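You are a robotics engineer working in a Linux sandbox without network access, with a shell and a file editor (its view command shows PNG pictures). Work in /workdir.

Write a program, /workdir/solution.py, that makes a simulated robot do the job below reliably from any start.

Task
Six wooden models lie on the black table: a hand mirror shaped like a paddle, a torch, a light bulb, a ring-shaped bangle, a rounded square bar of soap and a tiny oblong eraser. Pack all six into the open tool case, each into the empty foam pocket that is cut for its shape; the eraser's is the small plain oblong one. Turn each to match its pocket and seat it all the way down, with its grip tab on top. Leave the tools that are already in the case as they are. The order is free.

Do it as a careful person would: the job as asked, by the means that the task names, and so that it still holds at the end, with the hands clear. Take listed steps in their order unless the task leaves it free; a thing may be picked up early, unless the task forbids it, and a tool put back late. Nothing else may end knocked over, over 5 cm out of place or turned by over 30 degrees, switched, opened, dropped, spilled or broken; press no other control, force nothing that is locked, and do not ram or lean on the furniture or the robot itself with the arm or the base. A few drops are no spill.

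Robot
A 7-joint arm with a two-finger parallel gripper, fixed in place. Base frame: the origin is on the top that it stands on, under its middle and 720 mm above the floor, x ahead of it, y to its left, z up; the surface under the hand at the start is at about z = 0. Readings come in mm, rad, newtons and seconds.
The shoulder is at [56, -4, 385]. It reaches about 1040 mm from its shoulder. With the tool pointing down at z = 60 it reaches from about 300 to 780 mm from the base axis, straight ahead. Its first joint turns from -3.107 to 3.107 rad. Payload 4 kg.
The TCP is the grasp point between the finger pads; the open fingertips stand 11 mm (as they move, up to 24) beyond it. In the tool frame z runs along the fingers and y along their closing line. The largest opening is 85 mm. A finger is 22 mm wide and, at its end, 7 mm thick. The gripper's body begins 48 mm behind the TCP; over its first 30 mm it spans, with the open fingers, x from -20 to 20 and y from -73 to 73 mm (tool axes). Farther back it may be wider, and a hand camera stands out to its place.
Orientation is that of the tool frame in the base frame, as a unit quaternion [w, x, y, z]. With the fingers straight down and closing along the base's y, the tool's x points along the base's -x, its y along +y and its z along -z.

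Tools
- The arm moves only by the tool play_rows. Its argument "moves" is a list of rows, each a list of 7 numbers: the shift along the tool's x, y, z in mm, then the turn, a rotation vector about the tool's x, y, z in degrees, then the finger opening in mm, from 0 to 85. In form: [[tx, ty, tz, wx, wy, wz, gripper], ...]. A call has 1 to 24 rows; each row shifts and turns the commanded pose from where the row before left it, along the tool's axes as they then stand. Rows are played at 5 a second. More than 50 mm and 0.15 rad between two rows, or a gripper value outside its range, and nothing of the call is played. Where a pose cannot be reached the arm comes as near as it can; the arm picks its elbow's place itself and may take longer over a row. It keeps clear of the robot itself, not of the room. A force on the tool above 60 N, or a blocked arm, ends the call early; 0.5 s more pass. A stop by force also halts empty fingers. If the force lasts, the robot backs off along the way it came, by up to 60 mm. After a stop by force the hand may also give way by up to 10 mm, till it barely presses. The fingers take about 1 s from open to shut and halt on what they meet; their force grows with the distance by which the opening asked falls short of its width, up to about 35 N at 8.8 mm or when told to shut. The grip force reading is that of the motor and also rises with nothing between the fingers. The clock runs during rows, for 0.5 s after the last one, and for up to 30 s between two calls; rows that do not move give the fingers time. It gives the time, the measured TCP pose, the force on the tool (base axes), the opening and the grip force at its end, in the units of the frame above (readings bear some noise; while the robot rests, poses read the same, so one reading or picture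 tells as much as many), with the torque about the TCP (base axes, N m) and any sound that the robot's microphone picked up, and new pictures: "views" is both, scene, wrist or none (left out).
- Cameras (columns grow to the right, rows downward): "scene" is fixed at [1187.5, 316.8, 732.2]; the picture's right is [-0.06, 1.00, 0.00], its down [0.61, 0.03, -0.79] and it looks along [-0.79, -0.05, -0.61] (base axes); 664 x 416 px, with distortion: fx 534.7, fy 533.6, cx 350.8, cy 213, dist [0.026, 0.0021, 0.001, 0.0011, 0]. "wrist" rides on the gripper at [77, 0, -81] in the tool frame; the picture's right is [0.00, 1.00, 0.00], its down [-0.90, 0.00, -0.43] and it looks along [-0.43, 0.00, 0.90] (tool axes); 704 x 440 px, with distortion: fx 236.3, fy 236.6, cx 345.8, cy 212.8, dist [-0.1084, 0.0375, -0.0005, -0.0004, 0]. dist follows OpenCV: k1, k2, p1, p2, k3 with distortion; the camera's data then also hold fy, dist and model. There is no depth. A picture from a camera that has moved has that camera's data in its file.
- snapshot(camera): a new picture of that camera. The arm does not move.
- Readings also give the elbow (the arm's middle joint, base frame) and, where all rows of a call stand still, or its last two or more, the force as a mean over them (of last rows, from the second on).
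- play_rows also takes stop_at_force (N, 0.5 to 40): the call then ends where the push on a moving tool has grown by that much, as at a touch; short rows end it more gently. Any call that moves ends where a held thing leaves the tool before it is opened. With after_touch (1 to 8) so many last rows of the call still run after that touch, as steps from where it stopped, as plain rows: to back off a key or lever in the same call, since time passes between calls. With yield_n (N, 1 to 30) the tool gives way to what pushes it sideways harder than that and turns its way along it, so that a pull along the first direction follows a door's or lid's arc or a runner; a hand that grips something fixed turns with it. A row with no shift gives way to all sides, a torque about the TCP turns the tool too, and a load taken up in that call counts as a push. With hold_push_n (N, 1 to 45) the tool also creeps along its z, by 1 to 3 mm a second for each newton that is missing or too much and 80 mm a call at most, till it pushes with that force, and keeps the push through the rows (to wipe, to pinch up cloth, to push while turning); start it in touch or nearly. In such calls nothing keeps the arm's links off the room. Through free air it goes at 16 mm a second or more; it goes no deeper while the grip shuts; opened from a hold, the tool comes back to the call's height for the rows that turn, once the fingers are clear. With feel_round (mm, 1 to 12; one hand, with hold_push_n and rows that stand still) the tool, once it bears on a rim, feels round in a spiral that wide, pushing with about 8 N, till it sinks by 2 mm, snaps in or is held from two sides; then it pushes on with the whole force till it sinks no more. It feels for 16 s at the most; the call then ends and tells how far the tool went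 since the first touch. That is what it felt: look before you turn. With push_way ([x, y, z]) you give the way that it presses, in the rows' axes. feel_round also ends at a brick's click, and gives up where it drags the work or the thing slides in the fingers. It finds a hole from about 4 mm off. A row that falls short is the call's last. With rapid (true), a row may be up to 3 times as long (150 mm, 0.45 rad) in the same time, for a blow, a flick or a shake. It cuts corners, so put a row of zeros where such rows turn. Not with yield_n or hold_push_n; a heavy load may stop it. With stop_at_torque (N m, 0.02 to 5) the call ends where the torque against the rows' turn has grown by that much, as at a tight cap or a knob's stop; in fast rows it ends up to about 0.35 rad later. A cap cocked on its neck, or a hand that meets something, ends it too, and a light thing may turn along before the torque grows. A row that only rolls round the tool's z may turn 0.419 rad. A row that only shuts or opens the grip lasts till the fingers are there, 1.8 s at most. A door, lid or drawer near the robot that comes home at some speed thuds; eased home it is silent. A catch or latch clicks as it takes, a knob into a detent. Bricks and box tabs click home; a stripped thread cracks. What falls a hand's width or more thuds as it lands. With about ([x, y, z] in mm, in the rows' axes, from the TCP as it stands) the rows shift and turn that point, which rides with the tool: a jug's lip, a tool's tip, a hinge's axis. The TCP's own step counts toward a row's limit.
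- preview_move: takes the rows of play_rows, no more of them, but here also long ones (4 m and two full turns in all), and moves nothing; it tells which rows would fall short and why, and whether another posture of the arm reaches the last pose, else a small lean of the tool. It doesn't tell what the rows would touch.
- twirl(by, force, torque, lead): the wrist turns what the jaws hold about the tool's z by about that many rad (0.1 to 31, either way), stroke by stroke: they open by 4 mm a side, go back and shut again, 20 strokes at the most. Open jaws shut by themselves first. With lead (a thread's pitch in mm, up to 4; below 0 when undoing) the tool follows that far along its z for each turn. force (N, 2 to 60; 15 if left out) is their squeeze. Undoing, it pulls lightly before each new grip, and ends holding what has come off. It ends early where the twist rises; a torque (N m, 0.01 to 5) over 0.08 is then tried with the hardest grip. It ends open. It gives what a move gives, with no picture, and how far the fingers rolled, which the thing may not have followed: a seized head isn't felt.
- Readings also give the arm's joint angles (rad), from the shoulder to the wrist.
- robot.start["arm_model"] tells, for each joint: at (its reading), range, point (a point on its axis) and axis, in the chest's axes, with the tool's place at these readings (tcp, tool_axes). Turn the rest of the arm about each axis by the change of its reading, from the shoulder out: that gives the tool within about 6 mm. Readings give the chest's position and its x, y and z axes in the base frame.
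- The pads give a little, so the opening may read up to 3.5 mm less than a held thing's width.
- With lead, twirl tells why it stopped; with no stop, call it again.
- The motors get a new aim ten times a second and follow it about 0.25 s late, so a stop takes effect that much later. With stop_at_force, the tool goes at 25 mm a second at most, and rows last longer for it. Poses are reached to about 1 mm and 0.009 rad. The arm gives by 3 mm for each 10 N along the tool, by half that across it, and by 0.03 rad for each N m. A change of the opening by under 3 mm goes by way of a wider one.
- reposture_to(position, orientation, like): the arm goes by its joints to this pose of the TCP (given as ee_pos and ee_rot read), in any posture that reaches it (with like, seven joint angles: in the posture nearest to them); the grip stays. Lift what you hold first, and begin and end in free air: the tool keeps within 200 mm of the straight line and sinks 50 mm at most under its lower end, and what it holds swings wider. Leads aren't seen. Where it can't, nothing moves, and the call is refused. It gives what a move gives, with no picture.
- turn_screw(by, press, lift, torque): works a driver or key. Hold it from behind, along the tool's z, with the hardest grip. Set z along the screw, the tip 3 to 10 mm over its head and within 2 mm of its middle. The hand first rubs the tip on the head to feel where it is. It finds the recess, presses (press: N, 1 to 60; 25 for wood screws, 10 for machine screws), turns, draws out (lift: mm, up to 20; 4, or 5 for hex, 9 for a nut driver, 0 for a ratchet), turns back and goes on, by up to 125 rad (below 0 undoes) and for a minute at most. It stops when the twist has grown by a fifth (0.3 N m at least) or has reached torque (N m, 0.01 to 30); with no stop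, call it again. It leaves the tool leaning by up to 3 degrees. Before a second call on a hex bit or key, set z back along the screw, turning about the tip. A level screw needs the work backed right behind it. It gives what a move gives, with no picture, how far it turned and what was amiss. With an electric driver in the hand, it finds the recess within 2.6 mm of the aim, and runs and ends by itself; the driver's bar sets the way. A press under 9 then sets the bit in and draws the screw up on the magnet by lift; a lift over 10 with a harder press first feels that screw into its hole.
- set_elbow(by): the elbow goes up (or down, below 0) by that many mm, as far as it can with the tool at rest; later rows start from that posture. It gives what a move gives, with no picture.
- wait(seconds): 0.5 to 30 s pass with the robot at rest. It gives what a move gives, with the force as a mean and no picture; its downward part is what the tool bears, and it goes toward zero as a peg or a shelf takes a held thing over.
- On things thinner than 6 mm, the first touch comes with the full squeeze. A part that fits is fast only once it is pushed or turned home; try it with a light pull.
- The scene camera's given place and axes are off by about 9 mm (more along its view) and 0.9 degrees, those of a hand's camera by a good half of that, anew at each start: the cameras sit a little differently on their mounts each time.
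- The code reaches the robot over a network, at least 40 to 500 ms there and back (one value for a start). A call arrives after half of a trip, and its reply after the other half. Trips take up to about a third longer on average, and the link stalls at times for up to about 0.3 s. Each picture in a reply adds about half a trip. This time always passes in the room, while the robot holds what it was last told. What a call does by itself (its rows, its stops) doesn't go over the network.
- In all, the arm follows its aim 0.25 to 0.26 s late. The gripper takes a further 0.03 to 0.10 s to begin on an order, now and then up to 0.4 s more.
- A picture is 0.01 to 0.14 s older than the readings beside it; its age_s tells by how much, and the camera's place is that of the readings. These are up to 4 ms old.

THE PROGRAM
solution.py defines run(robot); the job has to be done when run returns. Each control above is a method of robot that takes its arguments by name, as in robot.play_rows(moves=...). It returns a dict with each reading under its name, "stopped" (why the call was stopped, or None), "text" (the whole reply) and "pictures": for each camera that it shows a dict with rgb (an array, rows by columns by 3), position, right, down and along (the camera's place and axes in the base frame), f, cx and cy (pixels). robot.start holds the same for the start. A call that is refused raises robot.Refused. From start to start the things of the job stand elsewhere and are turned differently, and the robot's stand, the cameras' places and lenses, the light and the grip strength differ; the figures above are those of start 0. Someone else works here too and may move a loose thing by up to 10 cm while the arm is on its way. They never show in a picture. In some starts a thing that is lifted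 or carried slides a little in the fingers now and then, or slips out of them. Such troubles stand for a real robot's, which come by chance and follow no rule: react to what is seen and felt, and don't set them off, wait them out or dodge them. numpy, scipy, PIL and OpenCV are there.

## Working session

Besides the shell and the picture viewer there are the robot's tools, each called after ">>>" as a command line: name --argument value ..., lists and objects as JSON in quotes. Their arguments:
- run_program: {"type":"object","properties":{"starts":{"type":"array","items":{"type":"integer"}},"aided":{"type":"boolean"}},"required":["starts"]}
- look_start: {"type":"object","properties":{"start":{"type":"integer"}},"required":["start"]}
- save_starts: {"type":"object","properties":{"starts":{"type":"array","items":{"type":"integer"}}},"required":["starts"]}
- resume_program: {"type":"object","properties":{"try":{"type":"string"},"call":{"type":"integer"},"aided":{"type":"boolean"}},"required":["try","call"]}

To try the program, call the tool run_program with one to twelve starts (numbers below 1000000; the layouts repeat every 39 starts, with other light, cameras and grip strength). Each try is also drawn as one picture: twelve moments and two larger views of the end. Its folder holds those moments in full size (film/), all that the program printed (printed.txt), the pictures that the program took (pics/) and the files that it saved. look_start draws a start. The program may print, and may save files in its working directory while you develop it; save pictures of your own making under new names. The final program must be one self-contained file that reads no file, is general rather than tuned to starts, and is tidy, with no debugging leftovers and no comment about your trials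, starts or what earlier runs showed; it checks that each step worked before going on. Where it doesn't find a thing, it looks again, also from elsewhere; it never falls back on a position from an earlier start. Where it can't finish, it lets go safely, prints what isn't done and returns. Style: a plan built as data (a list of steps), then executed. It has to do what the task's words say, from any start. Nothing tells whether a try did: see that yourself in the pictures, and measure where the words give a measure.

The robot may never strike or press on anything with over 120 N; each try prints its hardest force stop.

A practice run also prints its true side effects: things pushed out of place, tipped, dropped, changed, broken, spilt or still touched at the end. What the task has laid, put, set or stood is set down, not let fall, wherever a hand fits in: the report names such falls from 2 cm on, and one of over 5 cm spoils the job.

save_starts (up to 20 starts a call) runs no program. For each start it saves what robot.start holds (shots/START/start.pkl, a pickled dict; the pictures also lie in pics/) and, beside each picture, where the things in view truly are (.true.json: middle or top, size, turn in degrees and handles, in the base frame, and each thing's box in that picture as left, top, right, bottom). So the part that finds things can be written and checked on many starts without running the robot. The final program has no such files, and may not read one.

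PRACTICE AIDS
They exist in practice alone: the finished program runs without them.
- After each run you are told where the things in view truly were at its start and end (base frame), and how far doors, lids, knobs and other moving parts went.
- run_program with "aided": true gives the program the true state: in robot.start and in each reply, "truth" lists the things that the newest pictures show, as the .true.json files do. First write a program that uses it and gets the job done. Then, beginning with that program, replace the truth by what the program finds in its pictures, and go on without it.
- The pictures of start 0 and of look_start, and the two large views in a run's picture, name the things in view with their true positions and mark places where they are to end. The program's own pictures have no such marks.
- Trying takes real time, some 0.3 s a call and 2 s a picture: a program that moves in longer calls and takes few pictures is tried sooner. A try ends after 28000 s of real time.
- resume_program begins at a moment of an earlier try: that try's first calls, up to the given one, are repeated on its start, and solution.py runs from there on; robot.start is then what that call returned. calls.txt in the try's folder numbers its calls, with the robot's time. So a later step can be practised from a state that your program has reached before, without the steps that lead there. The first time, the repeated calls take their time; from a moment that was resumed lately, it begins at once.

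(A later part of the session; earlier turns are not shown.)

View /workdir/runs/036_start3905/film.png

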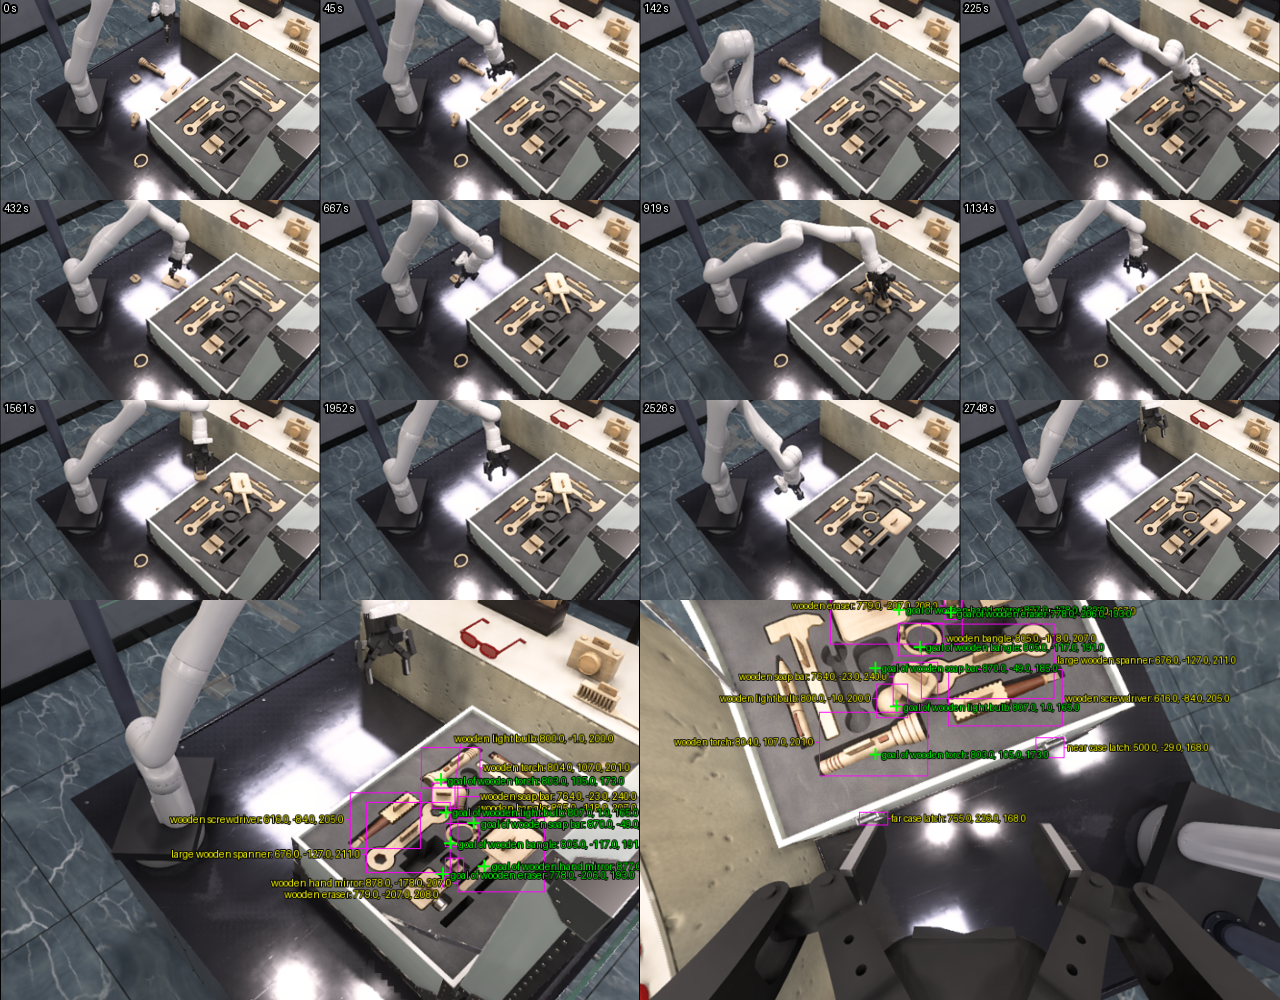

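```bash
cd /workdir; sed -n 1290,1972p solution.py
```

```text
    def margins(self, room, joints, gap, load):
        """The tool's places, each with its clearance and height, and how level and far from an edge a load is."""
        tools, balls = self.kinematics.forward(joints)[0], hand_balls(gap, load)
        clearance = np.minimum(room.clearance(tools, balls), self.kinematics.link_clearance(joints, room))
        height = (carry(tools, balls[:, :3])[..., 2] - balls[:, 3]).min(1)
        level = inside = np.ones(len(tools))
        if load:
            level, inside = tools[:, 2, :3] @ load.hold[2, :3], room.from_edges(tools[:, :3, 3])
        return tools[:, :3, 3], np.column_stack([clearance, height, level, inside])

    def viewpoints(self, room, joints, mount, point, distance, slant, earlier, margin):
        """Postures that show a point from about this distance and slant, unlike earlier views; best first."""
        sight = np.array([-np.sin(0.2), 0, np.cos(0.2)])
        turns = Rotation.from_euler("ZYX", list(itertools.product(
            np.radians(np.arange(0, 360, 22.5)), np.pi + np.array([-0.4, -0.1, 0.2, 0.5, 0.8, 1.05]),
            (-0.5, 0, 0.5)))).as_matrix()
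        tools = np.array([pose(point - turn @ (mount[:3, 3] + distance * sight), turn) for turn in turns])
        tools = tools[room.clearance(tools, hand_balls(85)) > margin]
        rays = tools[:, :3, :3] @ sight
        around = point + prism(arc(0, 0, distance / 5, count=7), 0)
        costs = (3 * np.abs(np.arccos(np.clip(-rays[:, 2], -1, 1)) - slant)
                 + 6 * room.hides(carry(tools, mount[None, :3, 3]), around).mean(1))
        for view in earlier:
            costs += 2.5 * np.exp(-(length(rays - unit(point - view.eye[:3, 3])) / 0.55) ** 2)
            costs += 1.2 * np.exp(-length(tools[:, :3, 1] - view.carrier[:3, 1]) ** 2)
        postures, index = self.kinematics.postures(tools)
        costs = costs[index] + self.kinematics.strain(postures) + 0.5 * self.effort(postures, joints)
        clear = self.kinematics.link_clearance(postures, room) > margin
        return postures[clear][np.argsort(costs[clear])]

    def stances(self, room, tools, backs, gaps, origins=None):
        """For each tool pose, the best posture at the pose from which the hand glides in, and its cost.

        With origins, the cost includes the way from these postures.
        """
        costs, best = np.full(len(tools), np.inf), np.zeros((len(tools), 7))
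        clear = np.zeros(len(tools), bool)
        for gap in set(gaps):
            same = np.equal(gaps, gap)
            clear[same] = np.minimum(*(room.clearance(frames[same], hand_balls(gap))
                                       for frames in (tools, backs))) > 0
        outer, index = self.kinematics.postures(backs[clear])
        index = np.flatnonzero(clear)[index]
        inner, good = self.kinematics.follow(outer, tools[index])
        links = np.minimum(*(self.kinematics.link_clearance(joints, room) for joints in (inner, outer)))
        good &= (self.kinematics.slack(inner) > 0.03) & (links > 8)
        values = (np.maximum(self.kinematics.strain(inner), self.kinematics.strain(outer))
                  + 1.5 * ramp(links, 50, 8) ** 2 + 2 * ramp(room.clearance(tools, HAND_BALLS), 20, 0)[index] ** 2)
        if origins is not None:
            values += 0.6 * self.effort(origins[index], outer)
        for k in np.flatnonzero(good):
            if values[k] < costs[index[k]]:
                costs[index[k]], best[index[k]] = values[k], outer[k]
        return costs, best

    def picks(self, room, frame, grips):
        tools = frame @ np.array([grip.reach for grip in grips])
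        costs, postures = self.stances(room, tools, tools @ STANDOFF, [grip.opening for grip in grips])
        return costs + [grip.cost for grip in grips], postures

    def places(self, room, shape, goal, grips, origins=None):
        tools = room.case @ goal @ np.array([grip.hold for grip in grips])
        gaps = [grip.width + 14 for grip in grips]
        return self.stances(room, tools, raised(tools, rise_over(shape, goal)), gaps, origins)

    def escape(self, room, shape, frame, grip, posture):
        """Shifts that lift a gripped model, out from under the case if need be, and the posture after them."""
        tool, load = frame @ grip.reach, Load(shape, grip.hold)
        balls = hand_balls(grip.width, load)
        ways, hop, spare = prism(arc(0, 0, 1, count=13)[:-1], 0) @ room.case[:3, :3].T, np.array([0, 0, 12]), 12
        if room.pins(shape, frame):     # it cannot rise, and the arm yields as it pulls
            ways, hop, spare = room.way_free(shape, frame)[None], np.zeros(3), 35
        for span in (0, 25, 50, 80, 120, 170):
            options = []
            for way in span * ways[:12 if span else 1]:
                shifts = [hop, way + hop, way + (0, 0, rise_over(shape, frame))]
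                track = np.vstack([np.linspace(a, b, 6) for a, b in itertools.pairwise(shifts)])
                tools = np.array([shifted(tool, shift) for shift in track])
                clearance = room.clearance(tools, balls)
                overhead = room.from_things(apply(tool, load.points) + way + (0, 0, 140)).min()
                if overhead < spare or clearance.min() < min(clearance[0], 6) - 1:
                    continue
                joints, reached = self.kinematics.follow(np.tile(posture, (len(tools), 1)), tools, 8)
                if (reached.all() and self.kinematics.slack(joints).min() > 0
                        and self.kinematics.link_clearance(joints, room).min() > 8):
                    options.append((min(overhead, 30) + clearance.mean(), shifts, joints[-1]))
            if options:
                return max(options, key=lambda option: option[0])[1:]
        return None, None

    def transfer(self, room, shape, frame, picks, goals):
        """The easiest way, if there is one, from a pick to a goal; both come with their costs."""
        if not picks:
            return None
        costs, readies, grips = zip(*picks)
        options = []
        for goal, goal_cost in goals:
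            more, hovers = self.places(room, shape, goal, grips, np.array(readies))
            options += [(cost, grip, ready, goal, hover)
                        for cost, grip, ready, hover in zip(more + costs + goal_cost, grips, readies, hovers)
                        if np.isfinite(cost)]
        for _, grip, ready, goal, hover in sorted(options, key=lambda option: option[0])[:12]:
            shifts, lifted = self.escape(room, shape, frame, grip, ready)
            if shifts and self.route(room, lifted, hover, grip.width, Load(shape, grip.hold)) is not None:
                return Transfer(grip, ready, shifts, goal, hover)
        return None

    def awkwardness(self, room, shape, spots):
        """A cost for places on the table: far from the arm's easy reach, hemmed in or near an edge."""
        space = np.minimum(*(room.from_things(spots + (0, 0, z)) for z in (10, 60)))
        return (np.abs(length(spots[:, :2] - self.kinematics.shoulder[:2]) - 540)
                - 2 * np.minimum(space, shape.radius + 70) - 2 * np.minimum(room.from_edges(spots), 280))

    def free_places(self, room, shape, frame, stage):
        """Clear places on the table, the handiest first, each as the poses in which the model fits there."""
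        spots = apply(room.table, grid((-520, 400), (220, 740), 40, 0).reshape(-1, 3))
        costs = self.awkwardness(room, shape, spots) + 0.3 * length(spots - frame[:3, 3])
        tried = []
        for spot in spots[np.argsort(costs)]:
            if all(length(spot - other) > 90 for other in tried):
                tried.append(spot)
                goals = np.array([pose(spot, (0, 0, yaw)) @ stage for yaw in np.radians(np.arange(0, 360, 30))])
                clear = room.from_things(carry(goals, shape.cloud)).min(1) > 30
                if clear.any():
                    yield inverse(room.case) @ goals[clear]

    def staging(self, room, shape, frame, picks, stage, onward):
        """A transfer to a place on the table where the onward grips, given with their costs, are in reach."""
        grips = sorted(onward, key=lambda grip: onward[grip] + grip.cost)[:24]
        later = [onward[grip] for grip in grips]
        for goals in itertools.islice(self.free_places(room, shape, frame, stage), 6 if picks else 0):
            costs = [(self.picks(room, room.case @ goal, grips)[0] + later).min() if grips else 0 for goal in goals]
            if found := self.transfer(room, shape, frame, picks[:40], zip(goals, costs)):
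                return found
        return None

    def possible_picks(self, room, frame, grips, failed=()):
        """Cost, posture and grip for the grips in reach, best first; a kind that keeps failing comes last."""
        def doubt(grip):
            alike = sum(np.trace(other.hold[:3, :3].T @ grip.hold[:3, :3]) > 1 + 2 * np.cos(0.5) for other in failed)
            return 3 * max(alike - 1, 0)

        grips = [grip for grip in grips if clears_table(frame, grip, 0.5)]
        picks = zip(*self.picks(room, frame, grips), grips) if grips else ()
        return sorted(((cost + doubt(grip), ready, grip) for cost, ready, grip in picks if np.isfinite(cost)),
                      key=lambda pick: pick[0])

    def transfers(self, room, shape, failed=()):
        """Straight to the pocket where one grip serves both ends; else to the table, as upright as can be."""
        frame, room = room.models[shape], room.without(shape)
        picks = self.possible_picks(room, frame, grips_on(shape), failed)
        yield self.transfer(room, shape, frame, [pick for pick in picks if pick[2].packs],
                            [(seat, 0) for seat in shape.seats])
        for stage, suited, onward in stages(shape):
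            if stage is shape.rests[0]:
                to_seat = np.min([self.places(room, shape, seat, onward)[0] for seat in shape.seats], axis=0)
                onward = dict(zip(onward, to_seat))
            yield self.staging(room, shape, frame, [pick for pick in picks if pick[2] in suited], stage, onward)
        picks += self.possible_picks(room, frame, rough_grips(shape, frame), failed)
        yield self.staging(room, shape, frame, picks, shape.on_table(frame[:3, :3]), {})

    def pull(self, room, shape):
        """A transfer to the table for a pinned model, with one finger behind it."""
        frame, room = room.models[shape], room.without(shape)
        way = room.way_free(shape, frame)
        grips = [grip for grip in grips_on(shape) if grip.firm and abs((frame @ grip.hold)[:3, 1] @ way) > 0.8]
        picks = self.possible_picks(room, frame, grips)
        return self.staging(room, shape, frame, picks, shape.on_table(frame[:3, :3]), {})

    def drags(self, room, shape):
        """Posture, tool pose and shift with which shut fingers can draw a model to a handier place."""
        frame, room = room.models[shape], room.without(shape)
        middle, cloud = apply(frame, shape.centre) * (1, 1, 0), apply(frame, shape.cloud)
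        ways = prism(arc(0, 0, 70, count=17)[:-1], 0) @ room.table[:3, :3].T
        for way in ways[np.argsort(self.awkwardness(room, shape, middle + ways))[:8]]:
            space = room.from_things(np.linspace(cloud, cloud + way, 6)).min(1)
            tools, costs = touches(shape, frame, way)
            if len(tools) and space.min() > min(space[0], 10) - 6:
                (before, readies), (after, _) = (self.stances(room, ends, ends @ STANDOFF, [0] * len(tools))
                                                 for ends in (tools, shifted(tools, way)))
                costs = costs + before + after
                if np.isfinite(costs.min()):
                    yield readies[costs.argmin()], tools[costs.argmin()], way

# --------------------------------------------------------------------------------- the robot

class Arm:
    """Drives the robot and keeps its latest reading."""

    STILL = [0.0] * 6

    def __init__(self, robot):
        self.robot, self.reading = robot, robot.start
        self.aim, self.opening = self.tool, 85      # what the tool and the fingers were last told
        self.kinematics = Kinematics(robot.start)
        self.given_mount = inverse(self.tool) @ picture_pose(robot.start["pictures"]["wrist"])
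        self.camera = Camera(self.given_mount)

    @property
    def tool(self):
        return tool_pose(self.reading)

    @property
    def joints(self):
        return np.array(self.reading["joint angles"])

    @property
    def gap(self):
        return self.reading["finger_gap"]

    def note(self, reading):
        self.reading = reading
        if reading["stopped"]:
            self.aim = self.tool
        return not reading["stopped"]

    def play(self, rows, **options):
        """Plays rows with the fingers as last told; True if nothing stopped them."""
        moves = [[*map(float, row), float(self.opening)] for row in rows]
        return self.note(self.robot.play_rows(moves=moves, **options))

    def set_fingers(self, opening):
        if opening != self.opening:
            self.opening = min(opening, 85)
            self.play([self.STILL] * 2)

    def glide(self, target, step=8, **options):
        """Moves the tool straight to a pose, by this many mm a row; True if nothing stopped it."""
        way, self.aim = inverse(self.aim) @ target, target
        shift, turn = way[:3, 3], turn_vector(way)
        count = 1 + int(max(length(shift), 150 * length(turn)) / step)
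        track = [pose(share * shift, share * turn) for share in np.linspace(0, 1, count + 1)]
        moves = [inverse(a) @ b for a, b in itertools.pairwise(track)]
        rows = [[*move[:3, 3], *np.degrees(turn_vector(move))] for move in moves] + [self.STILL]
        return all(self.play(rows[k:k + 24], **options) for k in range(0, len(rows), 24))

    def swing(self, joints, halvings=2):
        """Goes a short way by the joints, in parts if the robot refuses the whole; True if nothing stopped it."""
        tool = self.kinematics.forward(joints[None])[0][0]
        orientation = np.roll(Rotation.from_matrix(tool[:3, :3]).as_quat(), 1)
        try:
            reading = self.robot.reposture_to(position=tool[:3, 3].tolist(), orientation=orientation.tolist(),
                                              like=joints.tolist())
        except self.robot.Refused:
            if not halvings:
                return self.glide(tool, 15)
            return all(self.swing(goal, halvings - 1) for goal in ((self.joints + joints) / 2, joints))
        self.aim = tool
        return self.note(reading)

    def wrist_view(self):
        self.play([self.STILL], views="wrist")
        picture = self.reading["pictures"]["wrist"]
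        carrier = pose(self.reading["ee_pos"], picture_pose(picture)[:3, :3] @ self.given_mount[:3, :3].T)
        return View(picture, self.camera, carrier, self.gap)

    def scene_view(self):
        picture = self.robot.snapshot(camera="scene")["pictures"]["scene"]
< truncated lines 260-377 >
...ay_have_sunk:
            return
        self.case_may_have_sunk, views = False, []
        self.arm.set_fingers(85)
        for slants in ([0.15, 0.55, 0.55], [0.4, 0.25]):
            views = self.look(apply(self.room.case, FOAM_MIDDLE), 290, slants, views, margin=40)
            case = self.room.case
            for reaches in CASE_REACHES:
                fit = fit_case(views, case, CASE_SPREAD, reaches, self.unpacked())
                case = fit.frame
            if fit.score > GOOD_FIT:
                self.room.move_case(case)
                return
        raise Setback("the pockets do not match the pictures")

    def survey_table(self):
        views = []
        for count, spot in enumerate(TABLE_SPOTS + OUTER_SPOTS, 1):
            views += self.look(apply(self.room.table, spot), 430, [0.3], views[-1:])[-1:]
            if count >= len(TABLE_SPOTS) and count % 2 == 0:
                self.take_stock(views, 0, self.missing(), UPRIGHT)
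                self.take_stock(views, 0, self.missing(), TIPPED)
                if not self.missing():
                    return

    def search(self, shape):
        """Looks for a model that is not where it was: near there first, then everywhere."""
        points = list(apply(self.room.case, [*TABLE_SPOTS, FOAM_MIDDLE, *OUTER_SPOTS]))
        if shape in self.lost_at:
            last = self.lost_at[shape]
            points = [last, *sorted(points, key=lambda point: length((point - last)[:2]))]
        from_above = [(point, [0.25, 0.5]) for point in points]
        from_low = [(point, [0.9, 1.0]) for point in apply(self.room.table, UNDER_CASE)]
        for point, slants in from_above + from_low:
            if shape in self.room.models:
                return
            self.arm.set_fingers(85)
            level = self.room.level_under(point)
            with suppress(Setback):
                self.take_stock(self.look((*point[:2], level), 370, slants), level, [shape], ASKEW)
        if shape not in self.room.models:
            raise DeadEnd("it is nowhere to be seen")

    def inspect(self, shape):
        """Measures a model from close by."""
        point = self.lost_at[shape] = apply(self.room.models[shape], shape.centre)
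        self.arm.set_fingers(85)
        self.close_views = []
        for slants in ([0.5, 0.6], [0.3]):
            self.close_views = self.look(point, 185 + 0.4 * shape.radius, slants, self.close_views)
            found = self.take_stock(self.close_views, self.room.level_under(point), [shape], ASKEW)
            if shape in found and tilt_of(found[shape]) < 0.15:
                return
        if shape not in found:
            del self.room.models[shape]
            raise Setback("it is no longer where it was")

    # Moving one model

    def choose_grip(self, shape):
        if self.room.is_covered(shape):
            raise DeadEnd("another model lies over its pocket")
        if self.room.pins(shape, self.room.models[shape]):
            self.case_may_have_sunk = True
            options, shift_it = [self.planner.pull(self.room, shape)], self.tug
        else:
            options, shift_it = self.planner.transfers(self.room, shape, self.failed[shape]), self.draw_out
        self.transfer = next(filter(None, options), None)
        if not self.transfer:
            shift_it(shape)
            raise Setback("it had to be drawn into the open first")
        self.failed[shape].append(self.transfer.grip)       # till it has served

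    def tug(self, shape):
        """Works a pinned model part of the way out, by short strokes that all begin in the same place."""
        frame = self.room.models[shape]
        picks = self.planner.possible_picks(self.room.without(shape), frame, grips_on(shape))
        if not picks:
            raise DeadEnd("it cannot be reached")
        _, ready, grip = picks[0]
        tool, stroke = frame @ grip.reach, 35 * self.room.way_free(shape, frame)
        self.arm.set_fingers(grip.opening)
        self.travel([ready])
        for _ in range(6):
            self.check_move(self.arm.glide(tool, 5, stop_at_force=12))
            self.arm.set_fingers(0)
            pulled = self.arm.gap > grip.width - 4 and self.arm.glide(shifted(tool, stroke), stop_at_force=PULL_LIMIT)
            self.arm.set_fingers(grip.opening)
            if not pulled:
                break
        self.check_move(self.arm.glide(self.arm.aim @ STANDOFF, stop_at_force=15))

    def draw_out(self, shape):
        """Draws a model that cannot be gripped along with the shut fingers."""
        ready, tool, way = next(self.planner.drags(self.room, shape), [None] * 3)
        if ready is None:
            raise DeadEnd("it cannot be reached")
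        self.arm.set_fingers(0)
        self.travel([ready])
        self.arm.glide(tool, 4, stop_at_force=15)
        self.arm.glide(shifted(self.arm.aim, way), 4, stop_at_force=12)
        self.room.models[shape] = shifted(self.room.models[shape], (self.arm.tool - tool)[:3, 3] * (1, 1, 0))
        self.check_move(self.arm.glide(self.arm.aim @ STANDOFF, stop_at_force=15))

    def approach(self, shape):
        """Brings the open fingers in front of the model and sees that it is still there."""
        self.arm.set_fingers(self.transfer.grip.opening)
        self.travel([self.transfer.ready])
        views = [view.clear_of(self.room.without(shape)) for view in (self.arm.wrist_view(), *self.close_views)]
        frame = self.room.models[shape]
        fit = fit_model(shape, views[:1], frame, self.room, SLIDING)
        away = length(apply(fit.frame, shape.centre) - apply(frame, shape.centre))
        if fit.seen > 0.2 and (fit.score < 0.4 or away > 5 and fit.score > GOOD_FIT):
            raise Setback("it has been moved")
        self.room.models[shape] = fit_model(shape, views, frame, self.room).frame

    def grasp(self, shape):
        grip = self.transfer.grip
        target = self.room.models[shape] @ grip.reach
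        self.check_move(self.arm.glide(target, 5, stop_at_force=12) or difference(self.arm.tool, target)[0] < 4)
        miss = (inverse(target) @ self.arm.tool)[:3, 3] * (1, 0, 1)
        self.arm.set_fingers(0)
        if not max(grip.width - 6, 1) < self.arm.gap < grip.width + 4:
            width = self.arm.gap
            self.arm.set_fingers(grip.opening)
            raise Setback(f"the fingers shut to {width:.0f} mm instead of {grip.width:.0f} mm")
        self.load = Load(shape, grip.hold @ pose(miss), grip.hold @ pose(miss))

    def lift(self, shape):
        tool, shifts = self.arm.tool, self.transfer.escape
        step = 2 if self.room.pins(shape, self.room.models[shape]) else 8
        below = shifted(self.room.models.pop(shape), shifts[-1] * (1, 1, 0))
        self.way_back = None
        for shift in shifts if shifts[-1][:2].any() else shifts[-1:]:
            self.check_move(self.arm.glide(shifted(tool, shift), step, stop_at_force=PULL_LIMIT))
        below = below @ self.transfer.grip.reach @ inverse(self.transfer.grip.hold)
        self.way_back = replace(self.transfer, goal=inverse(self.room.case) @ below, hover=self.arm.joints)
        self.measure_load()
        if difference(self.load.hold, self.transfer.grip.hold)[0] > 7:
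            raise Setback("it has slid in the fingers")

    def measure_load(self):
        """Sees how the model sits in the fingers; returns the rest of the view."""
        view, load = self.arm.wrist_view(), self.load
        self.check_move(True)
        fit, slid = fit_held_model(load.shape, view.clear_of(self.room), view.carrier @ inverse(load.settled),
                                   self.room)
        load.hold = inverse(fit.frame) @ view.carrier
        if slid:
            load.settled = load.hold
        view.free &= ~view.cover(load.shape.parts, fit.frame)
        return view

    def carry(self, shape):
        self.travel([self.transfer.hover])

    def tool_over_goal(self, height):
        return raised(self.room.case @ self.transfer.goal @ self.load.hold, height)

    def track_case(self, views):
        """Corrects the case's pose by the pockets that these views show."""
        fit = fit_case(views, self.room.case, (1, 1, 0.2, 5e-4, 5e-4, 0.003), (6, 4, 3), self.unpacked())
        if fit.score < 0.4 and fit.seen > 0.1:
            case, _ = spot_case(views[0], self.room.case, 110, np.radians(np.arange(-21, 22, 1.5)), 4)[0]
            fit = fit_case(views, case, (8, 8, 0.2, 5e-4, 5e-4, 0.03), (12, 8, 6, 4, 3), self.unpacked())
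        if fit.score > GOOD_FIT:
            self.room.move_case(fit.frame)

    def align(self, height):
        """Brings the model this high over its goal, measuring it and the pockets in the same pictures."""
        views = []
        for _ in range(3):
            views.append(self.measure_load())
            if self.transfer.goal[2, 3] > 100:
                self.track_case(views)
            target = self.tool_over_goal(height)
            close = np.less(difference(self.arm.tool, target), (3, 0.04)).all()
            self.arm.glide(target, 5, stop_at_force=8)
            self.check_move(True)
            if close:
                return

    def lower(self, nudge):
        """Lowers the model till it stands; returns how far that is above its goal."""
        seated = shifted(self.tool_over_goal(0), self.room.case[:3, :2] @ nudge)
        if any(nudge):
            self.arm.glide(raised(seated, self.arm.aim[2, 3] - seated[2, 3]))
        if self.arm.glide(raised(seated, 8), 2, stop_at_force=5):
            self.arm.glide(raised(seated, -12), 1, stop_at_force=5)
        self.check_move(True)
        return self.arm.tool[2, 3] - seated[2, 3]

    def set_down(self, shape):
        """Sets the model down, afresh if it stops short; well inside its pocket it needs no third try."""
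        depth = rise_over(shape, self.transfer.goal) - HOVER
        for count, nudge in enumerate(NUDGES):
            self.align(depth + 8)
            if self.lower(nudge) < (max(0.55 * depth, 10) if count else 5.5):
                return
            rise = self.tool_over_goal(depth + 12)[2, 3] - self.arm.aim[2, 3]
            self.check_move(self.arm.glide(raised(self.arm.aim, max(rise, 5))))
        raise Setback("it does not go all the way down")

    def release(self, shape):
        """Opens the fingers and draws them up along their pads."""
        frame = self.room.models[shape] = self.arm.tool @ inverse(self.load.hold)
        self.load = None
        self.arm.set_fingers(self.transfer.grip.width + 14)
        closing = self.arm.tool[:3, 1]
        upward = unit((0, 0, 1) - closing[2] * closing)
        self.check_move(self.arm.glide(shifted(self.arm.tool, rise_over(shape, frame) * upward)))

    def confirm(self, shape):
        """Sees from two sides how the model has come to lie."""
        frame = self.room.models[shape]
        self.failed[shape].clear()
        if frame[2, 3] > 100:
            self.arm.set_fingers(85)
            views = self.look(apply(frame, shape.centre), 200, [0.5], [self.arm.wrist_view()])
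            fit = fit_model(shape, [view.clear_of(self.room.without(shape)) for view in views], frame, self.room)
            self.room.models[shape] = fit.frame
            if fit.score < GOOD_FIT:
                self.lost_at[shape] = self.room.models.pop(shape)[:3, 3]
            if not self.room.is_seated(shape):
                raise Setback("it is not all the way down in its pocket")

    def recover(self):
        """After a setback: sets down what is held, if possible where it came from, and backs away."""
        if self.load and self.way_back:
            self.transfer, self.way_back = self.way_back, None
            with suppress(Setback):
                self.check_move(self.arm.glide(raised(self.arm.aim, 30), stop_at_force=10))
                self.carry(self.load.shape)
        if self.load:
            drop = self.arm.tool[2, 3] - self.room.level_under(self.arm.tool[:3, 3])
            self.arm.glide(raised(self.arm.aim, -drop), 2, stop_at_force=5)
            self.release(self.load.shape)
        elif self.room and self.room.clearance(self.arm.tool[None], hand_balls(85))[0] < 10:
            ways_out = np.array([self.arm.aim @ STANDOFF, raised(self.arm.aim, 55), self.arm.aim])
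            self.arm.glide(ways_out[self.room.clearance(ways_out, hand_balls(85)).argmax()], stop_at_force=10)

    # Finishing

    def review(self):
        """Looks over the case; a model that is not as it was left counts as unpacked again."""
        self.arm.set_fingers(85)
        views = self.look(apply(self.room.case, FOAM_MIDDLE), 300, [0.15, 0.45])
        for shape in set(SHAPES) - set(self.unpacked()):
            fit = fit_model(shape, views, self.room.models[shape], self.room)
            if fit.score < GOOD_FIT or np.greater(difference(fit.frame, self.room.models[shape]), (6, 0.15)).any():
                with suppress(Setback):
                    self.confirm(shape)

    def withdraw(self):
        self.look(apply(self.room.case, (0, 200, FOAM_TOP)), 380, [0.2], margin=60)


# ---------------------------------------------------------------------------------- the plan

@dataclass
class Task:
    name: str
    steps: list
    shape: Shape = None         # the model that the steps pack
    attempts: int = 3
    essential: bool = False     # nothing can follow if it fails


MOVE_MODEL = [Job.remeasure_case, Job.search, Job.inspect, Job.choose_grip, Job.approach, Job.grasp, Job.lift,
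              Job.carry, Job.set_down, Job.release, Job.confirm]
PACKING = [Task(f"pack the {shape.name}", MOVE_MODEL, shape, attempts=16) for shape in SHAPES]
PLAN = [
    Task("find the case", [Job.spot_case, Job.free_arm, Job.measure_case], essential=True),
    Task("survey the table", [Job.survey_table]),
    *PACKING,
    Task("check the case", [Job.review]),
    *PACKING,                   # whatever is still not in its pocket
    Task("withdraw", [Job.withdraw]),
]


def perform(job, task):
    """Goes through a task's steps, afresh after each setback; True once it is done."""
    subject = [task.shape] if task.shape else []
    for _ in range(task.attempts):
        try:
            for step in task.steps:
                if task.shape and step is not Job.confirm and job.room.is_seated(task.shape):
                    return True
                step(job, *subject)
            if not task.shape or job.room.is_seated(task.shape):
                return True
        except Exception as setback:
            print(f"{task.name}: {setback}")
            with suppress(Exception):
                job.recover()
            if isinstance(setback, DeadEnd) and task.shape:
                break
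    return False


def run(robot):
    job = Job(robot)
    for task in PLAN:
        if not perform(job, task) and task.essential:
            break
    left = [shape.name for shape in job.unpacked()]
    print(f"Not packed: {', '.join(left)}." if left else "All six models are in their pockets.")
```

```bash
cd /workdir/dev; ls; cat build.sh; echo; cat rp.py | head -80; ls src; head -5 ../runs/036_start3905/calls.txt | cut -c1-250; ls ../runs/036_start3905/pics | wc -l
```

```text
an.py
ba.py
ba_004_start27.pkl
ba_004_start3.pkl
build.sh
cal
cases
chk.py
cs.py
dg.py
drag.py
drop.py
e1.py
e2.py
ed.py
env.py
env2.py
ep.py
ep1.pkl
ep2.pkl
ep3.pkl
exp2.py
explib.py
hyp_ep1.pkl
hyp_ep2.pkl
hyp_ep3.pkl
ld.py
lib.py
lint.py
m1.png
m2.png
mont.py
nt.sh
o0.pkl
o1.pkl
o1.txt
o2.txt
objv.py
old
only_mirror.py
ortho.png
ortho.py
pairs.pkl
pl.sh
probe.py
roll.py
rolls.pkl
rp.py
sc.py
sh.py
shapefit.py
sl.py
src
starts.pkl
t1.py
t10.py
t11.py
t12.py
t13.py
t14.py
t15.py
t16.py
t17.py
t18.py
t19.py
t2.py
t20.py
t21.py
t22.py
t23.py
t24.py
t25.py
t26.py
t27.py
t28.py
t29.py
t3.py
t30.py
t31.py
t32.py
t33.py
t4.py
t40.py
t41.py
t5.py
t6.py
t7.py
t8.py
t9.py
tab.py
tip.py
wrap.py
#!/bin/bash
cd /workdir/dev; cat src/*.py > ../solution.py; [ "$1" = final ] || cat wrap.py $1 >> ../solution.py; cd ..; python -c "import solution"; rm -rf __pycache__; wc -l solution.py

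from lib import *
import lib,re
S={s.name:s for s in SHAPES}
NAMES={'mirror':'wooden hand mirror','torch':'wooden torch','soap':'wooden soap bar','eraser':'wooden eraser','bulb':'wooden light bulb','bangle':'wooden bangle'}
def log(run):
    L=pickle.load(open(f'../runs/{run}/log.pkl','rb'))
    for _,_,r in L:
        for p in (r.get('pictures') or {}).values(): p['rgb']=cv2.imdecode(p.pop('png'),1)
    return L
def notes(run): return [(int(m[1]),m[2]) for l in open(f'../runs/{run}/notes.txt') if (m:=re.match(r'\[(\d+)\] (.*)',l))]
def eps(name=None,files=None):
    E=[e for f in files or sorted(glob.glob('ep?.pkl')) for e in pickle.load(open(f,'rb')) if name in (None,e['shape'])]
    for e in E:
        e['shape']=S[e['shape']]
        for v in e['tv']+[h[1] for h in e['hand']]: v.rgb=np.float32(v.rgb);v.develop()
    return E
a_head.py
b_shapes.py
c_vision.py
d_arm.py
e_plan.py
f_job.py
1 0.8 s play_rows
2 1.2 s snapshot
3 5.8 s reposture_to
4 8.3 s reposture_to
5 10.9 s reposture_to
636
```

```bash
cd /workdir; sed -n 520,905p solution.py
```

```text
    if any(facing) and apply(inverse(shape.tab), eye)[2] > -shape.tab_size[2]:
        first = next(k for k in range(4) if facing[k] and not facing[k - 1])
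        run = slice(first, first + sum(facing) + 1)
        rim = np.vstack([foot[run], top[run][::-1]])
        edges.append((*along_outline(rim, step, drawn(rim)), "shade"))
    return edges


def find_edges(view, frame, edges, reach, room):
    """Looks across each expected edge for the step in the picture.

    Returns the visible points, their normals, the places found and each step's strength.
    """
    found = []
    for points, directions, layer in edges:
        seen = view.shows(apply(frame, points), room)
        if not seen.any():
            continue
        points, directions = points[seen], directions[seen]
        pixels = view.project(apply(frame, points))
        normals = unit(view.project(apply(frame, points + 0.1 * directions)) - pixels)[:, ::-1] * (-1, 1)
        offsets = np.arange(-reach - 2, reach + 2.1, 0.5)
        profile = sample(getattr(view, layer), pixels[:, None] + offsets[:, None] * normals[:, None])
        steps = profile[:, :-6] + profile[:, 1:-5] - profile[:, 5:-1] - profile[:, 6:]
        steps = np.atleast_3d(steps).max(2) / 2
        offsets = offsets[3:-3]
        best = 1 + np.argmax((np.tanh(steps) * (1 - 0.4 * (offsets / reach) ** 2))[:, 1:-1], 1)
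        before, peak, after = (steps[np.arange(len(best)), best + k] for k in (-1, 0, 1))
        fine = np.clip(0.25 * (after - before) / np.maximum(2 * peak - before - after, 1e-3), -0.5, 0.5)
        places = pixels + (offsets[best] + fine)[:, None] * normals
        found.append((points, normals, places, ramp(peak, 0.12, 0.45)))
    return [np.concatenate(column) for column in zip(*found)]


@dataclass
class Fit:
    frame: np.ndarray
    score: float                # share of the expected edges that the pictures bear out
    seen: float                 # share of the expected edges that are in view
    count: int                  # number of points that were compared


def judge(views, edges_of, frame, room=None):
    support, expected = [np.zeros(0)], 0
    for view in views:
        edges = edges_of(view, frame)
        expected += sum(len(points) for points, _, _ in edges)
        found = find_edges(view, frame, edges, 3, room)
        if found:
            points, _, places, strength = found
            miss = length(view.project(apply(frame, points)) - places)
            slack = 0.8 + 0.6 * view.focal[0] / length(apply(frame, points) - view.eye[:3, 3])
            support.append(strength * np.exp(-0.5 * (miss / slack) ** 2))
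    support = np.concatenate(support)
    count = max(len(support), 15)
    return Fit(frame, support.sum() / count, len(support) / max(expected, 1), count)


def judge_tab(shape, views, frame, room):
    return judge(views, lambda view, frame: shape_edges(shape, view, frame)[1:], frame, room)


def refine(views, edges_of, frame, spread, reaches, axes=None, room=None, mount_spread=()):
    """Moves a frame till its edges meet those in the pictures.

    spread tells how far it may be off, along and about the given axes. With a mount_spread,
    the camera's mount is corrected as well.
    """
    axes = frame if axes is None else axes
    local, camera = inverse(axes) @ frame, views[0].camera
    mount, scales = camera.mount, np.array([*spread, *mount_spread], float)

    def unpack(values):
        values = values * scales
        return (axes @ pose(values[:3], values[3:6]) @ local,
                mount @ pose(values[6:9], values[9:]) if mount_spread else mount)

    def misses(values, matches):
        placed, mounted = unpack(values)
        return np.concatenate([
            ((view.pixels(apply(inverse(view.carrier @ mounted) @ placed, points)) - places) * normals).sum(1)
            for view, (points, normals, places, _) in matches])

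    values, identity = np.zeros(len(scales)), np.eye(len(scales))
    for reach in reaches:
        matches = [(view, found) for view in views
                   if (found := find_edges(view, frame, edges_of(view, frame), reach, room))]
        if not matches:
            break
        strength = np.concatenate([found[3] for _, found in matches])
        miss = misses(values, matches)
        rates = np.column_stack([(misses(values + 1e-3 * way, matches) - miss) / 1e-3 for way in identity])
        step = np.zeros(len(scales))
        for softness in (1.0, 0.5, 0.25, 0.25):
            weights = 0.5 * strength / (1 + ((miss + rates @ step) / (softness * reach)) ** 2)
            weighted = rates.T * weights
            step = -np.linalg.solve(weighted @ rates + identity, weighted @ miss + values)
        values = values + step
        frame, camera.mount = unpack(values)
    return judge(views, edges_of, frame, room)


def grid(low, high, cell, height):
    x, y = np.meshgrid(np.arange(low[0], high[0], cell), np.arange(low[1], high[1], cell))
    return np.stack([x, y, np.full(x.shape, height)], -1)


def spot_case(view, around, radius, turns, cell):
    """Rough poses of the case, each with how well its white rim and tools match the view; best first."""
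    low, high = FOAM.min(0) - 12, FOAM.max(0) + 12
    light = np.full(grid(low, high, cell, 0).shape[:2], 230, np.float32)
    wood = np.zeros_like(light)
    fill(light, (FOAM - low) / cell, 125)
    for outline in OTHER_POCKETS + [pocket_outline(shape) for shape in SHAPES]:
        fill(light, (outline - low) / cell, 85)
    for outline in PACKED_TOOLS:
        fill(light, (outline - low) / cell, 220)
        fill(wood, (outline - low) / cell, 1)
    ground, matches = grid(low - radius, high + radius, cell, FOAM_TOP), []
    red = np.ascontiguousarray(view.rgb[..., 0])
    warmth = ramp(red - view.rgb[..., 2], 12, 45)
    grain = np.indices(ground.shape[:2]).sum(0) % 2     # without it, a blank area would match anything
    layers = (red, light, 120, 30 * grain), (warmth, wood, 0.1, 0.2 * grain)
    for turn in turns:
        frame = around @ flat_pose(0, 0, turn)
        points = apply(frame, ground)
        pixels, seen = view.project(points), view.shows(points)
        match = sum(cv2.matchTemplate(np.float32(np.where(seen, sample(image, pixels), blank) + speckle),
                                      cv2.GaussianBlur(template, (0, 0), 1), cv2.TM_CCOEFF_NORMED)
                    for image, template, blank, speckle in layers)
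        _, score, _, place = cv2.minMaxLoc(match / 2)
        matches.append((frame @ flat_pose(*(np.array(place) * cell - radius), 0), score))
    return sorted(matches, key=lambda match: -match[1])


def fit_case(views, case, spread, reaches, empty, mount_spread=()):
    """Fits the rims of the empty pockets; for a rough fit, also the foam's own rim and the tools."""
    edges = [foam_edges([*OTHER_POCKETS, *map(pocket_outline, empty)], "shade")]
    if reaches[0] > 6:
        edges += [foam_edges([FOAM], "shade"), foam_edges(PACKED_TOOLS, "wood")]
    return refine(views, lambda view, frame: edges, case, spread, reaches, mount_spread=mount_spread)


def find_case(hand_view, fixed_view):
    """The case's rough pose, if the two views together bear one out."""
    def witness(view, guess):
        case, match = spot_case(view, guess, 96, np.radians((-3, 0, 3)), 8)[0]
        fit = fit_case([view], case, (20, 20, 0.1, 1e-3, 1e-3, 0.05), (10, 8, 5), SHAPES)
        return match + fit.score * fit.seen, fit.frame

    options = [(1.15, None)]
    for view in (hand_view, fixed_view):
        for guess, _ in spot_case(view, flat_pose(400, 0, 0), 850, np.radians(np.arange(0, 360, 5)), 8)[:3]:
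            (near, near_case), (far, far_case) = witness(hand_view, guess), witness(fixed_view, guess)
            options.append((near + far, near_case if near > 0.5 else far_case))
    return max(options, key=lambda option: option[0])[1]


def fit_model(shape, views, frame, room, spread=None):
    """Fits a model that lies still; unless a spread is given, it stays true to the table."""
    axes = pose(apply(frame, shape.centre))
    if spread is None and frame[2, 3] > 100:
        spread = ANY_WAY
    elif spread is None and shape.axle is not None:
        axle = frame @ shape.axle
        across = unit(np.cross((0, 0, 1), axle[:3, 0]))
        axes = pose(axle[:3, 3], np.column_stack([axle[:3, 0], across, np.cross(axle[:3, 0], across)]))
        spread = (8, 8, 1.5, 0.3, 0.03, 0.2)
    elif spread is None:
        spread = (8, 8, 2, 0.15, 0.15, 0.2) if tilt_of(frame) > 0.15 else SLIDING
    fit = refine(views, partial(shape_edges, shape), frame, spread, (8, 6, 4, 3, 2), axes, room)
    return replace(fit, frame=shape.at_rest(fit.frame))


def fit_held_model(shape, view, frame, room):
    """Fits a model in the fingers, and tells whether it has plainly slid or swung between the pads."""
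    def silhouette(view, frame):
        return shape_edges(shape, view, frame)[:2]

    closing = view.carrier[:3, 1]
    level = unit(np.cross(closing, (0, 0, -1)))
    pads = pose(apply(view.carrier, (0, 0, 16)), np.column_stack([level, closing, np.cross(level, closing)]))
    still = refine([view], silhouette, frame, (0.4, 0.5, 0.4, 0.004, 0.004, 0.01), (4, 3, 3), pads, room)
    if still.score > 0.92 or still.seen < 0.1:
        return still, False
    options = [(max(still.score, GOOD_FIT), still)]
    for slide, swing in itertools.product((2, 6, 10), (0, 0.12, -0.12, 0.35, -0.35)):
        axes = pads @ pose((0, 0, slide), (0, swing, 0))
        spread = (0.4, 0.5, 2.5, 0.005, 0.06 if swing else 0.004, 0.01)
        fit = refine([view], silhouette, axes @ inverse(pads) @ frame, spread, (8, 6, 4, 3, 3), axes, room)
        doubt = 0.04 + 2 / fit.count + 0.07 * bool(swing)
        options.append((fit.score * np.sqrt(min(fit.count / still.count, 1)) - doubt, fit))
    best = max(options, key=lambda option: option[0])[1]
    return best, best is not still


def wood_patches(views, room, level):
    """The nearest views, the middle and the radius of each patch at this level that all views show as wood."""
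    ground = (apply(room.case, grid(FOAM.min(0) + 8, FOAM.max(0) - 8, 3, FOAM_TOP + 7)) if level > 100
              else apply(room.table, grid(*TABLE, 3, level + 7)))
    wood, seen = np.uint8(room.without(*SHAPES).from_things(ground) > 3), False
    for view in views:
        eye = view.eye[:3, 3]
        shown = view.shows(ground, room) & (length(ground - eye) < 2.4 * (eye[2] - level))
        wood &= ~shown | (sample(view.solid, view.project(ground)) > 0.5)
        seen = seen | shown
    count, labels = cv2.connectedComponents(cv2.morphologyEx(wood & seen, cv2.MORPH_CLOSE, disc(2)))
    patches = [np.float32(ground[labels == label][:, :2]) for label in range(1, count)]
    for place, radius in (cv2.minEnclosingCircle(points) for points in patches if len(points) > 30):
        middle = np.array([*place, room.level_under((*place, level)) or level])
        around = middle + prism(arc(0, 0, 0.7 * radius, count=9), 7)
        if near := [view for view in views if view.shows(around, room).mean() > 0.5]:
            yield sorted(near, key=lambda view: length(view.eye[:3, 3] - middle))[:3], middle, radius


def match_shadows(shape, views, room, middle, radius, stances):
    """Poses near a patch, each with how well the model's shadow from each eye matches the wood."""
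    cell = max(1.5, shape.radius / 45)
    half, slide = cell * round((shape.radius + 55) / cell), cell * round(min(0.8 * radius + 6, 130) / cell)
    ground = middle + grid([-half - slide] * 2, [half + slide] * 2, cell, 0)
    maps = [np.float32(view.shows(ground, room) * (sample(view.solid, view.project(ground)) - 0.5))
            for view in views]
    for stance, yaw in itertools.product(stances, np.radians(np.arange(0, 360, 7.5 if shape.radius > 80 else 15))):
        frame, match = pose(middle, (0, 0, yaw)) @ stance, 0
        for view, wood in zip(views, maps):
            eye, shadow = view.eye[:3, 3], np.zeros([round(2 * half / cell)] * 2, np.uint8)
            for part in shape.parts:
                rays = apply(frame, part) - eye
                flat = (eye - middle + rays * (middle[2] - eye[2]) / rays[:, 2:])[:, :2]
                fill(shadow, (flat[hull(flat)] + half) / cell)
            border = cv2.dilate(shadow, disc(4)) - shadow
            template = np.float32(shadow / max(shadow.sum(), 1) - border / max(border.sum(), 1))
            match = match + cv2.matchTemplate(wood, template, cv2.TM_CCORR) / len(views)
        _, score, _, place = cv2.minMaxLoc(match)
        yield score, shifted(frame, (*(np.array(place) * cell - slide), 0))


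def guess_poses(shape, views, room, middle, radius, lie):
    """The few poses near a patch that are worth fitting."""
    stances = shape.rests[:1] if lie < TIPPED else shape.rests
    if lie == ASKEW:
        slope = min(0.45, 22 / shape.radius)
        turns = [pose(turn=turn) for turn in prism([(0, 0), *arc(0, 0, slope, 0, 300, 6)], 0)]
        stances = [raised(shape.on_table((turn @ rest)[:3, :3]), height) for rest in stances for turn in turns
                   for height in ((12, 0, -16, -32) if middle[2] else (4,)) if -height < shape.radius - 20]
    guesses = sorted(match_shadows(shape, views, room, middle, radius, stances), key=lambda guess: -guess[0])
    guesses = [frame for match, frame in guesses if match > max(0.35, guesses[0][0] - 0.15)]
    count = 30 if lie == ASKEW else 6
    return guesses[:count] + [frame for frame in guesses[count:] if tilt_of(frame) < 0.1][:2]


def roll_to_tab(shape, views, frame, room):
    """Rolls a round model till its tab best explains the edges, and the wood beside its body."""
    rolled = np.array([frame @ shape.axle @ pose(turn=(roll, 0, 0)) @ inverse(shape.axle)
                       for roll in np.radians(np.arange(0, 360, 3))])
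    fits = [judge_tab(shape, views, option, room) for option in rolled]
    evidence = np.array([(fit.score - 0.25) * fit.count for fit in fits])
    tabs = carry(rolled @ shape.tab, prism(np.linspace((-0.4, 0), (0.4, 0), 7) * shape.tab_size[0], -2, -6, -10))
    for view in views:
        beside = np.float32((view.solid - 0.5) * ~view.cover(shape.body, frame))
        evidence += (sample(beside, view.project(tabs)) * view.shows(tabs, room)).sum(1)
    return rolled[evidence.argmax()]


def fits_on_patch(shape, views, room, middle, radius, lie):
    """The ways in which a model may make up a patch of wood, their scores cut where they are in doubt."""
    def fitted(frame):
        fit = fit_model(shape, views, frame, room, ANY_WAY if lie == ASKEW else None)
        return replace(fit, score=fit.score - 0.06 * (lie == ASKEW) - max(0.45 - fit.seen, 0))

    guesses = guess_poses(shape, views[:2], room, middle, radius, lie)
    if shape in room.models and length(room.models[shape][:3, 3] - middle) < 80 and (middle[2] or lie == ASKEW):
        guesses.append(room.models[shape])
    fits = sorted(map(fitted, guesses), key=lambda fit: -fit.score)
    if shape.axle is not None:
        fits = [fitted(roll_to_tab(shape, views, fit.frame, room)) for fit in fits[:1] if fit.score > 0.42]
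    return [fit for fit in fits if fit.score > GOOD_FIT and (lie != PINNED or room.pins(shape, fit.frame))]


def find_models(shapes, views, room, level, worst_lie):
    """The poses of those of the models that the views show on the table or the foam."""
    views = [view.clear_of(room.without(*shapes)) for view in views]
    patches = cache(lambda height: list(wood_patches(views, room, height)))
    ranking, found = [], {}
    for shape in shapes:
        for lie in range(worst_lie + 1):
            fits = [(fit, judge_tab(shape, near, fit.frame, room))
                    for near, middle, radius in patches(TRESTLE_TOP if lie == PINNED else level)
                    if radius > 0.4 * shape.radius
                    for fit in fits_on_patch(shape, near, room, middle, radius, lie)]
            ranking += [(fit.score + 0.3 * tab.score + 0.05 * (tilt_of(fit.frame) < 0.15), shape, fit.frame)
                        for fit, tab in fits]
            if any(fit.score > SURE_FIT for fit, _ in fits):
                break
    for _, shape, frame in sorted(ranking, key=lambda entry: -entry[0]):
        if shape not in found and all(other.distance(apply(inverse(place) @ frame, shape.centre)) > 0
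                                      for other, place in found.items()):
            found[shape] = frame
    return found

# ------------------------------------------------------------------------ kinematics and room

STAND = ((-135, -150, -50), (108, 210, 88))
POST = ((-80, 155, 0), (-80, 155, 1500), 38)
COLUMN = ((60, 0, 0), (60, 0, 385), 60)

# The workplace, in the case's frame.
TABLE = ((-650, -300), (400, 990))
TRESTLE_TOP = 49
CASE_BODY = ((-330, -236, 48), (354, 272, 222))
CASE_BOXES = [
    ((-330, -236, 48), (354, 272, FOAM_TOP)),
    ((-330, 254, 48), (354, 272, 222)),         # walls
    ((-330, -236, 48), (-314, 272, 222)),
    ((340, -236, 48), (354, 272, 222)),
    ((-330, -400, 215), (354, -236, 780)),      # lid
    ((-192, 265, 130), (-142, 284, 215)),       # latches
    ((168, 265, 130), (218, 284, 215)),
    ((-335, -236, -50), (-290, 275, 50)),       # trestles
    ((314, -236, -50), (359, 275, 50)),
    ((-140, 76, 200), (-80, 88, 231)),          # tabs of the packed tools
    ((-199, -74, 200), (-187, -14, 234)),
    ((-92, 149, 200), (-36, 161, 233)),
    ((193, -88, 200), (205, -26, 234)),
    ((241, -18, 200), (253, 38, 234)),
    ((400, -190, -50), (750, 845, 338)),        # shelf beyond the case
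    ((440, -190, 338), (750, 845, 520)),        # things on the shelf
    ((-380, 975, -50), (750, 1000, 520)),       # glass screen
]
CASE_STAYS = [((x, -27, 215), (x, -275, 410), 12) for x in (-311, 336)]

# Gripper body, camera and wrist as balls (x, y, z, radius) in the tool's frame, with 4 mm to spare.
HAND_BALLS = np.array(
    [(0, y, -62, 25) for y in (-50, -25, 0, 25, 50)] + [(0, -50, -42, 25), (0, 50, -42, 25)]
    + [(0, 0, -95, 44), (0, 0, -125, 48), (0, 0, -160, 50), (0, 0, -195, 50), (0, 0, -230, 52),
       (0, 0, -265, 56), (-45, 0, -88, 32), (-45, 0, -112, 32), (85, 0, -98, 28),
       (58, 0, -120, 22), (60, -28, -160, 29), (60, 28, -160, 29), (60, 0, -160, 29)], float)


@dataclass
class Load:
    """A model in the fingers."""
    shape: Shape
    hold: np.ndarray            # the tool's pose in the model's frame, as last seen
    settled: np.ndarray = None  # the same when it was gripped or last slid

    @property
    def points(self):
        return apply(inverse(self.hold), self.shape.cloud)


def hand_balls(gap, load=None):
    """The whole hand as balls, with the points of what it holds."""
    tip = fingertip(gap)
    finger = np.array([(x, gap / 2 + 4, tip - back, 4) for x in (-7, 7) for back in (4, 18, 32)]
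                      + [(0, gap / 2 + 16, tip - 48, 18), (0, min(gap / 2 + 16, 50), -42, 25)])
    held = [np.pad(load.points, ((0, 0), (0, 1)))] if load else []
    return np.vstack([HAND_BALLS, finger, finger * (1, -1, 1, 1), *held])


class Room:
    """Where the case and the models are, and how far points lie from all that must not be hit."""

    def __init__(self, case, models=(), doubt=0):
        self.case, self.models = case, dict(models)
        self.doubt = doubt      # how far the case may be from where it is thought to be

    @property
    def table(self):
        """The case's frame, set level on the table."""
        return flat_pose(*self.case[:2, 3], yaw_of(self.case))

    def without(self, *shapes):
        return Room(self.case, {shape: frame for shape, frame in self.models.items() if shape not in shapes})

    def move_case(self, case):
        """Gives the case a new pose; what lies in it goes along."""
        motion, self.case = case @ inverse(self.case), case
        self.models.update({shape: motion @ frame for shape, frame in self.models.items() if frame[2, 3] > 100})

    def from_things(self, points):
        local = apply(inverse(self.case), points)
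        return np.min([box_distance(points, *STAND), rod_distance(points, *POST)]
                      + [box_distance(local, *box) - self.doubt for box in CASE_BOXES]
                      + [rod_distance(local, *rod) - self.doubt for rod in CASE_STAYS]
                      + [shape.distance(apply(inverse(frame), points)) for shape, frame in self.models.items()],
```

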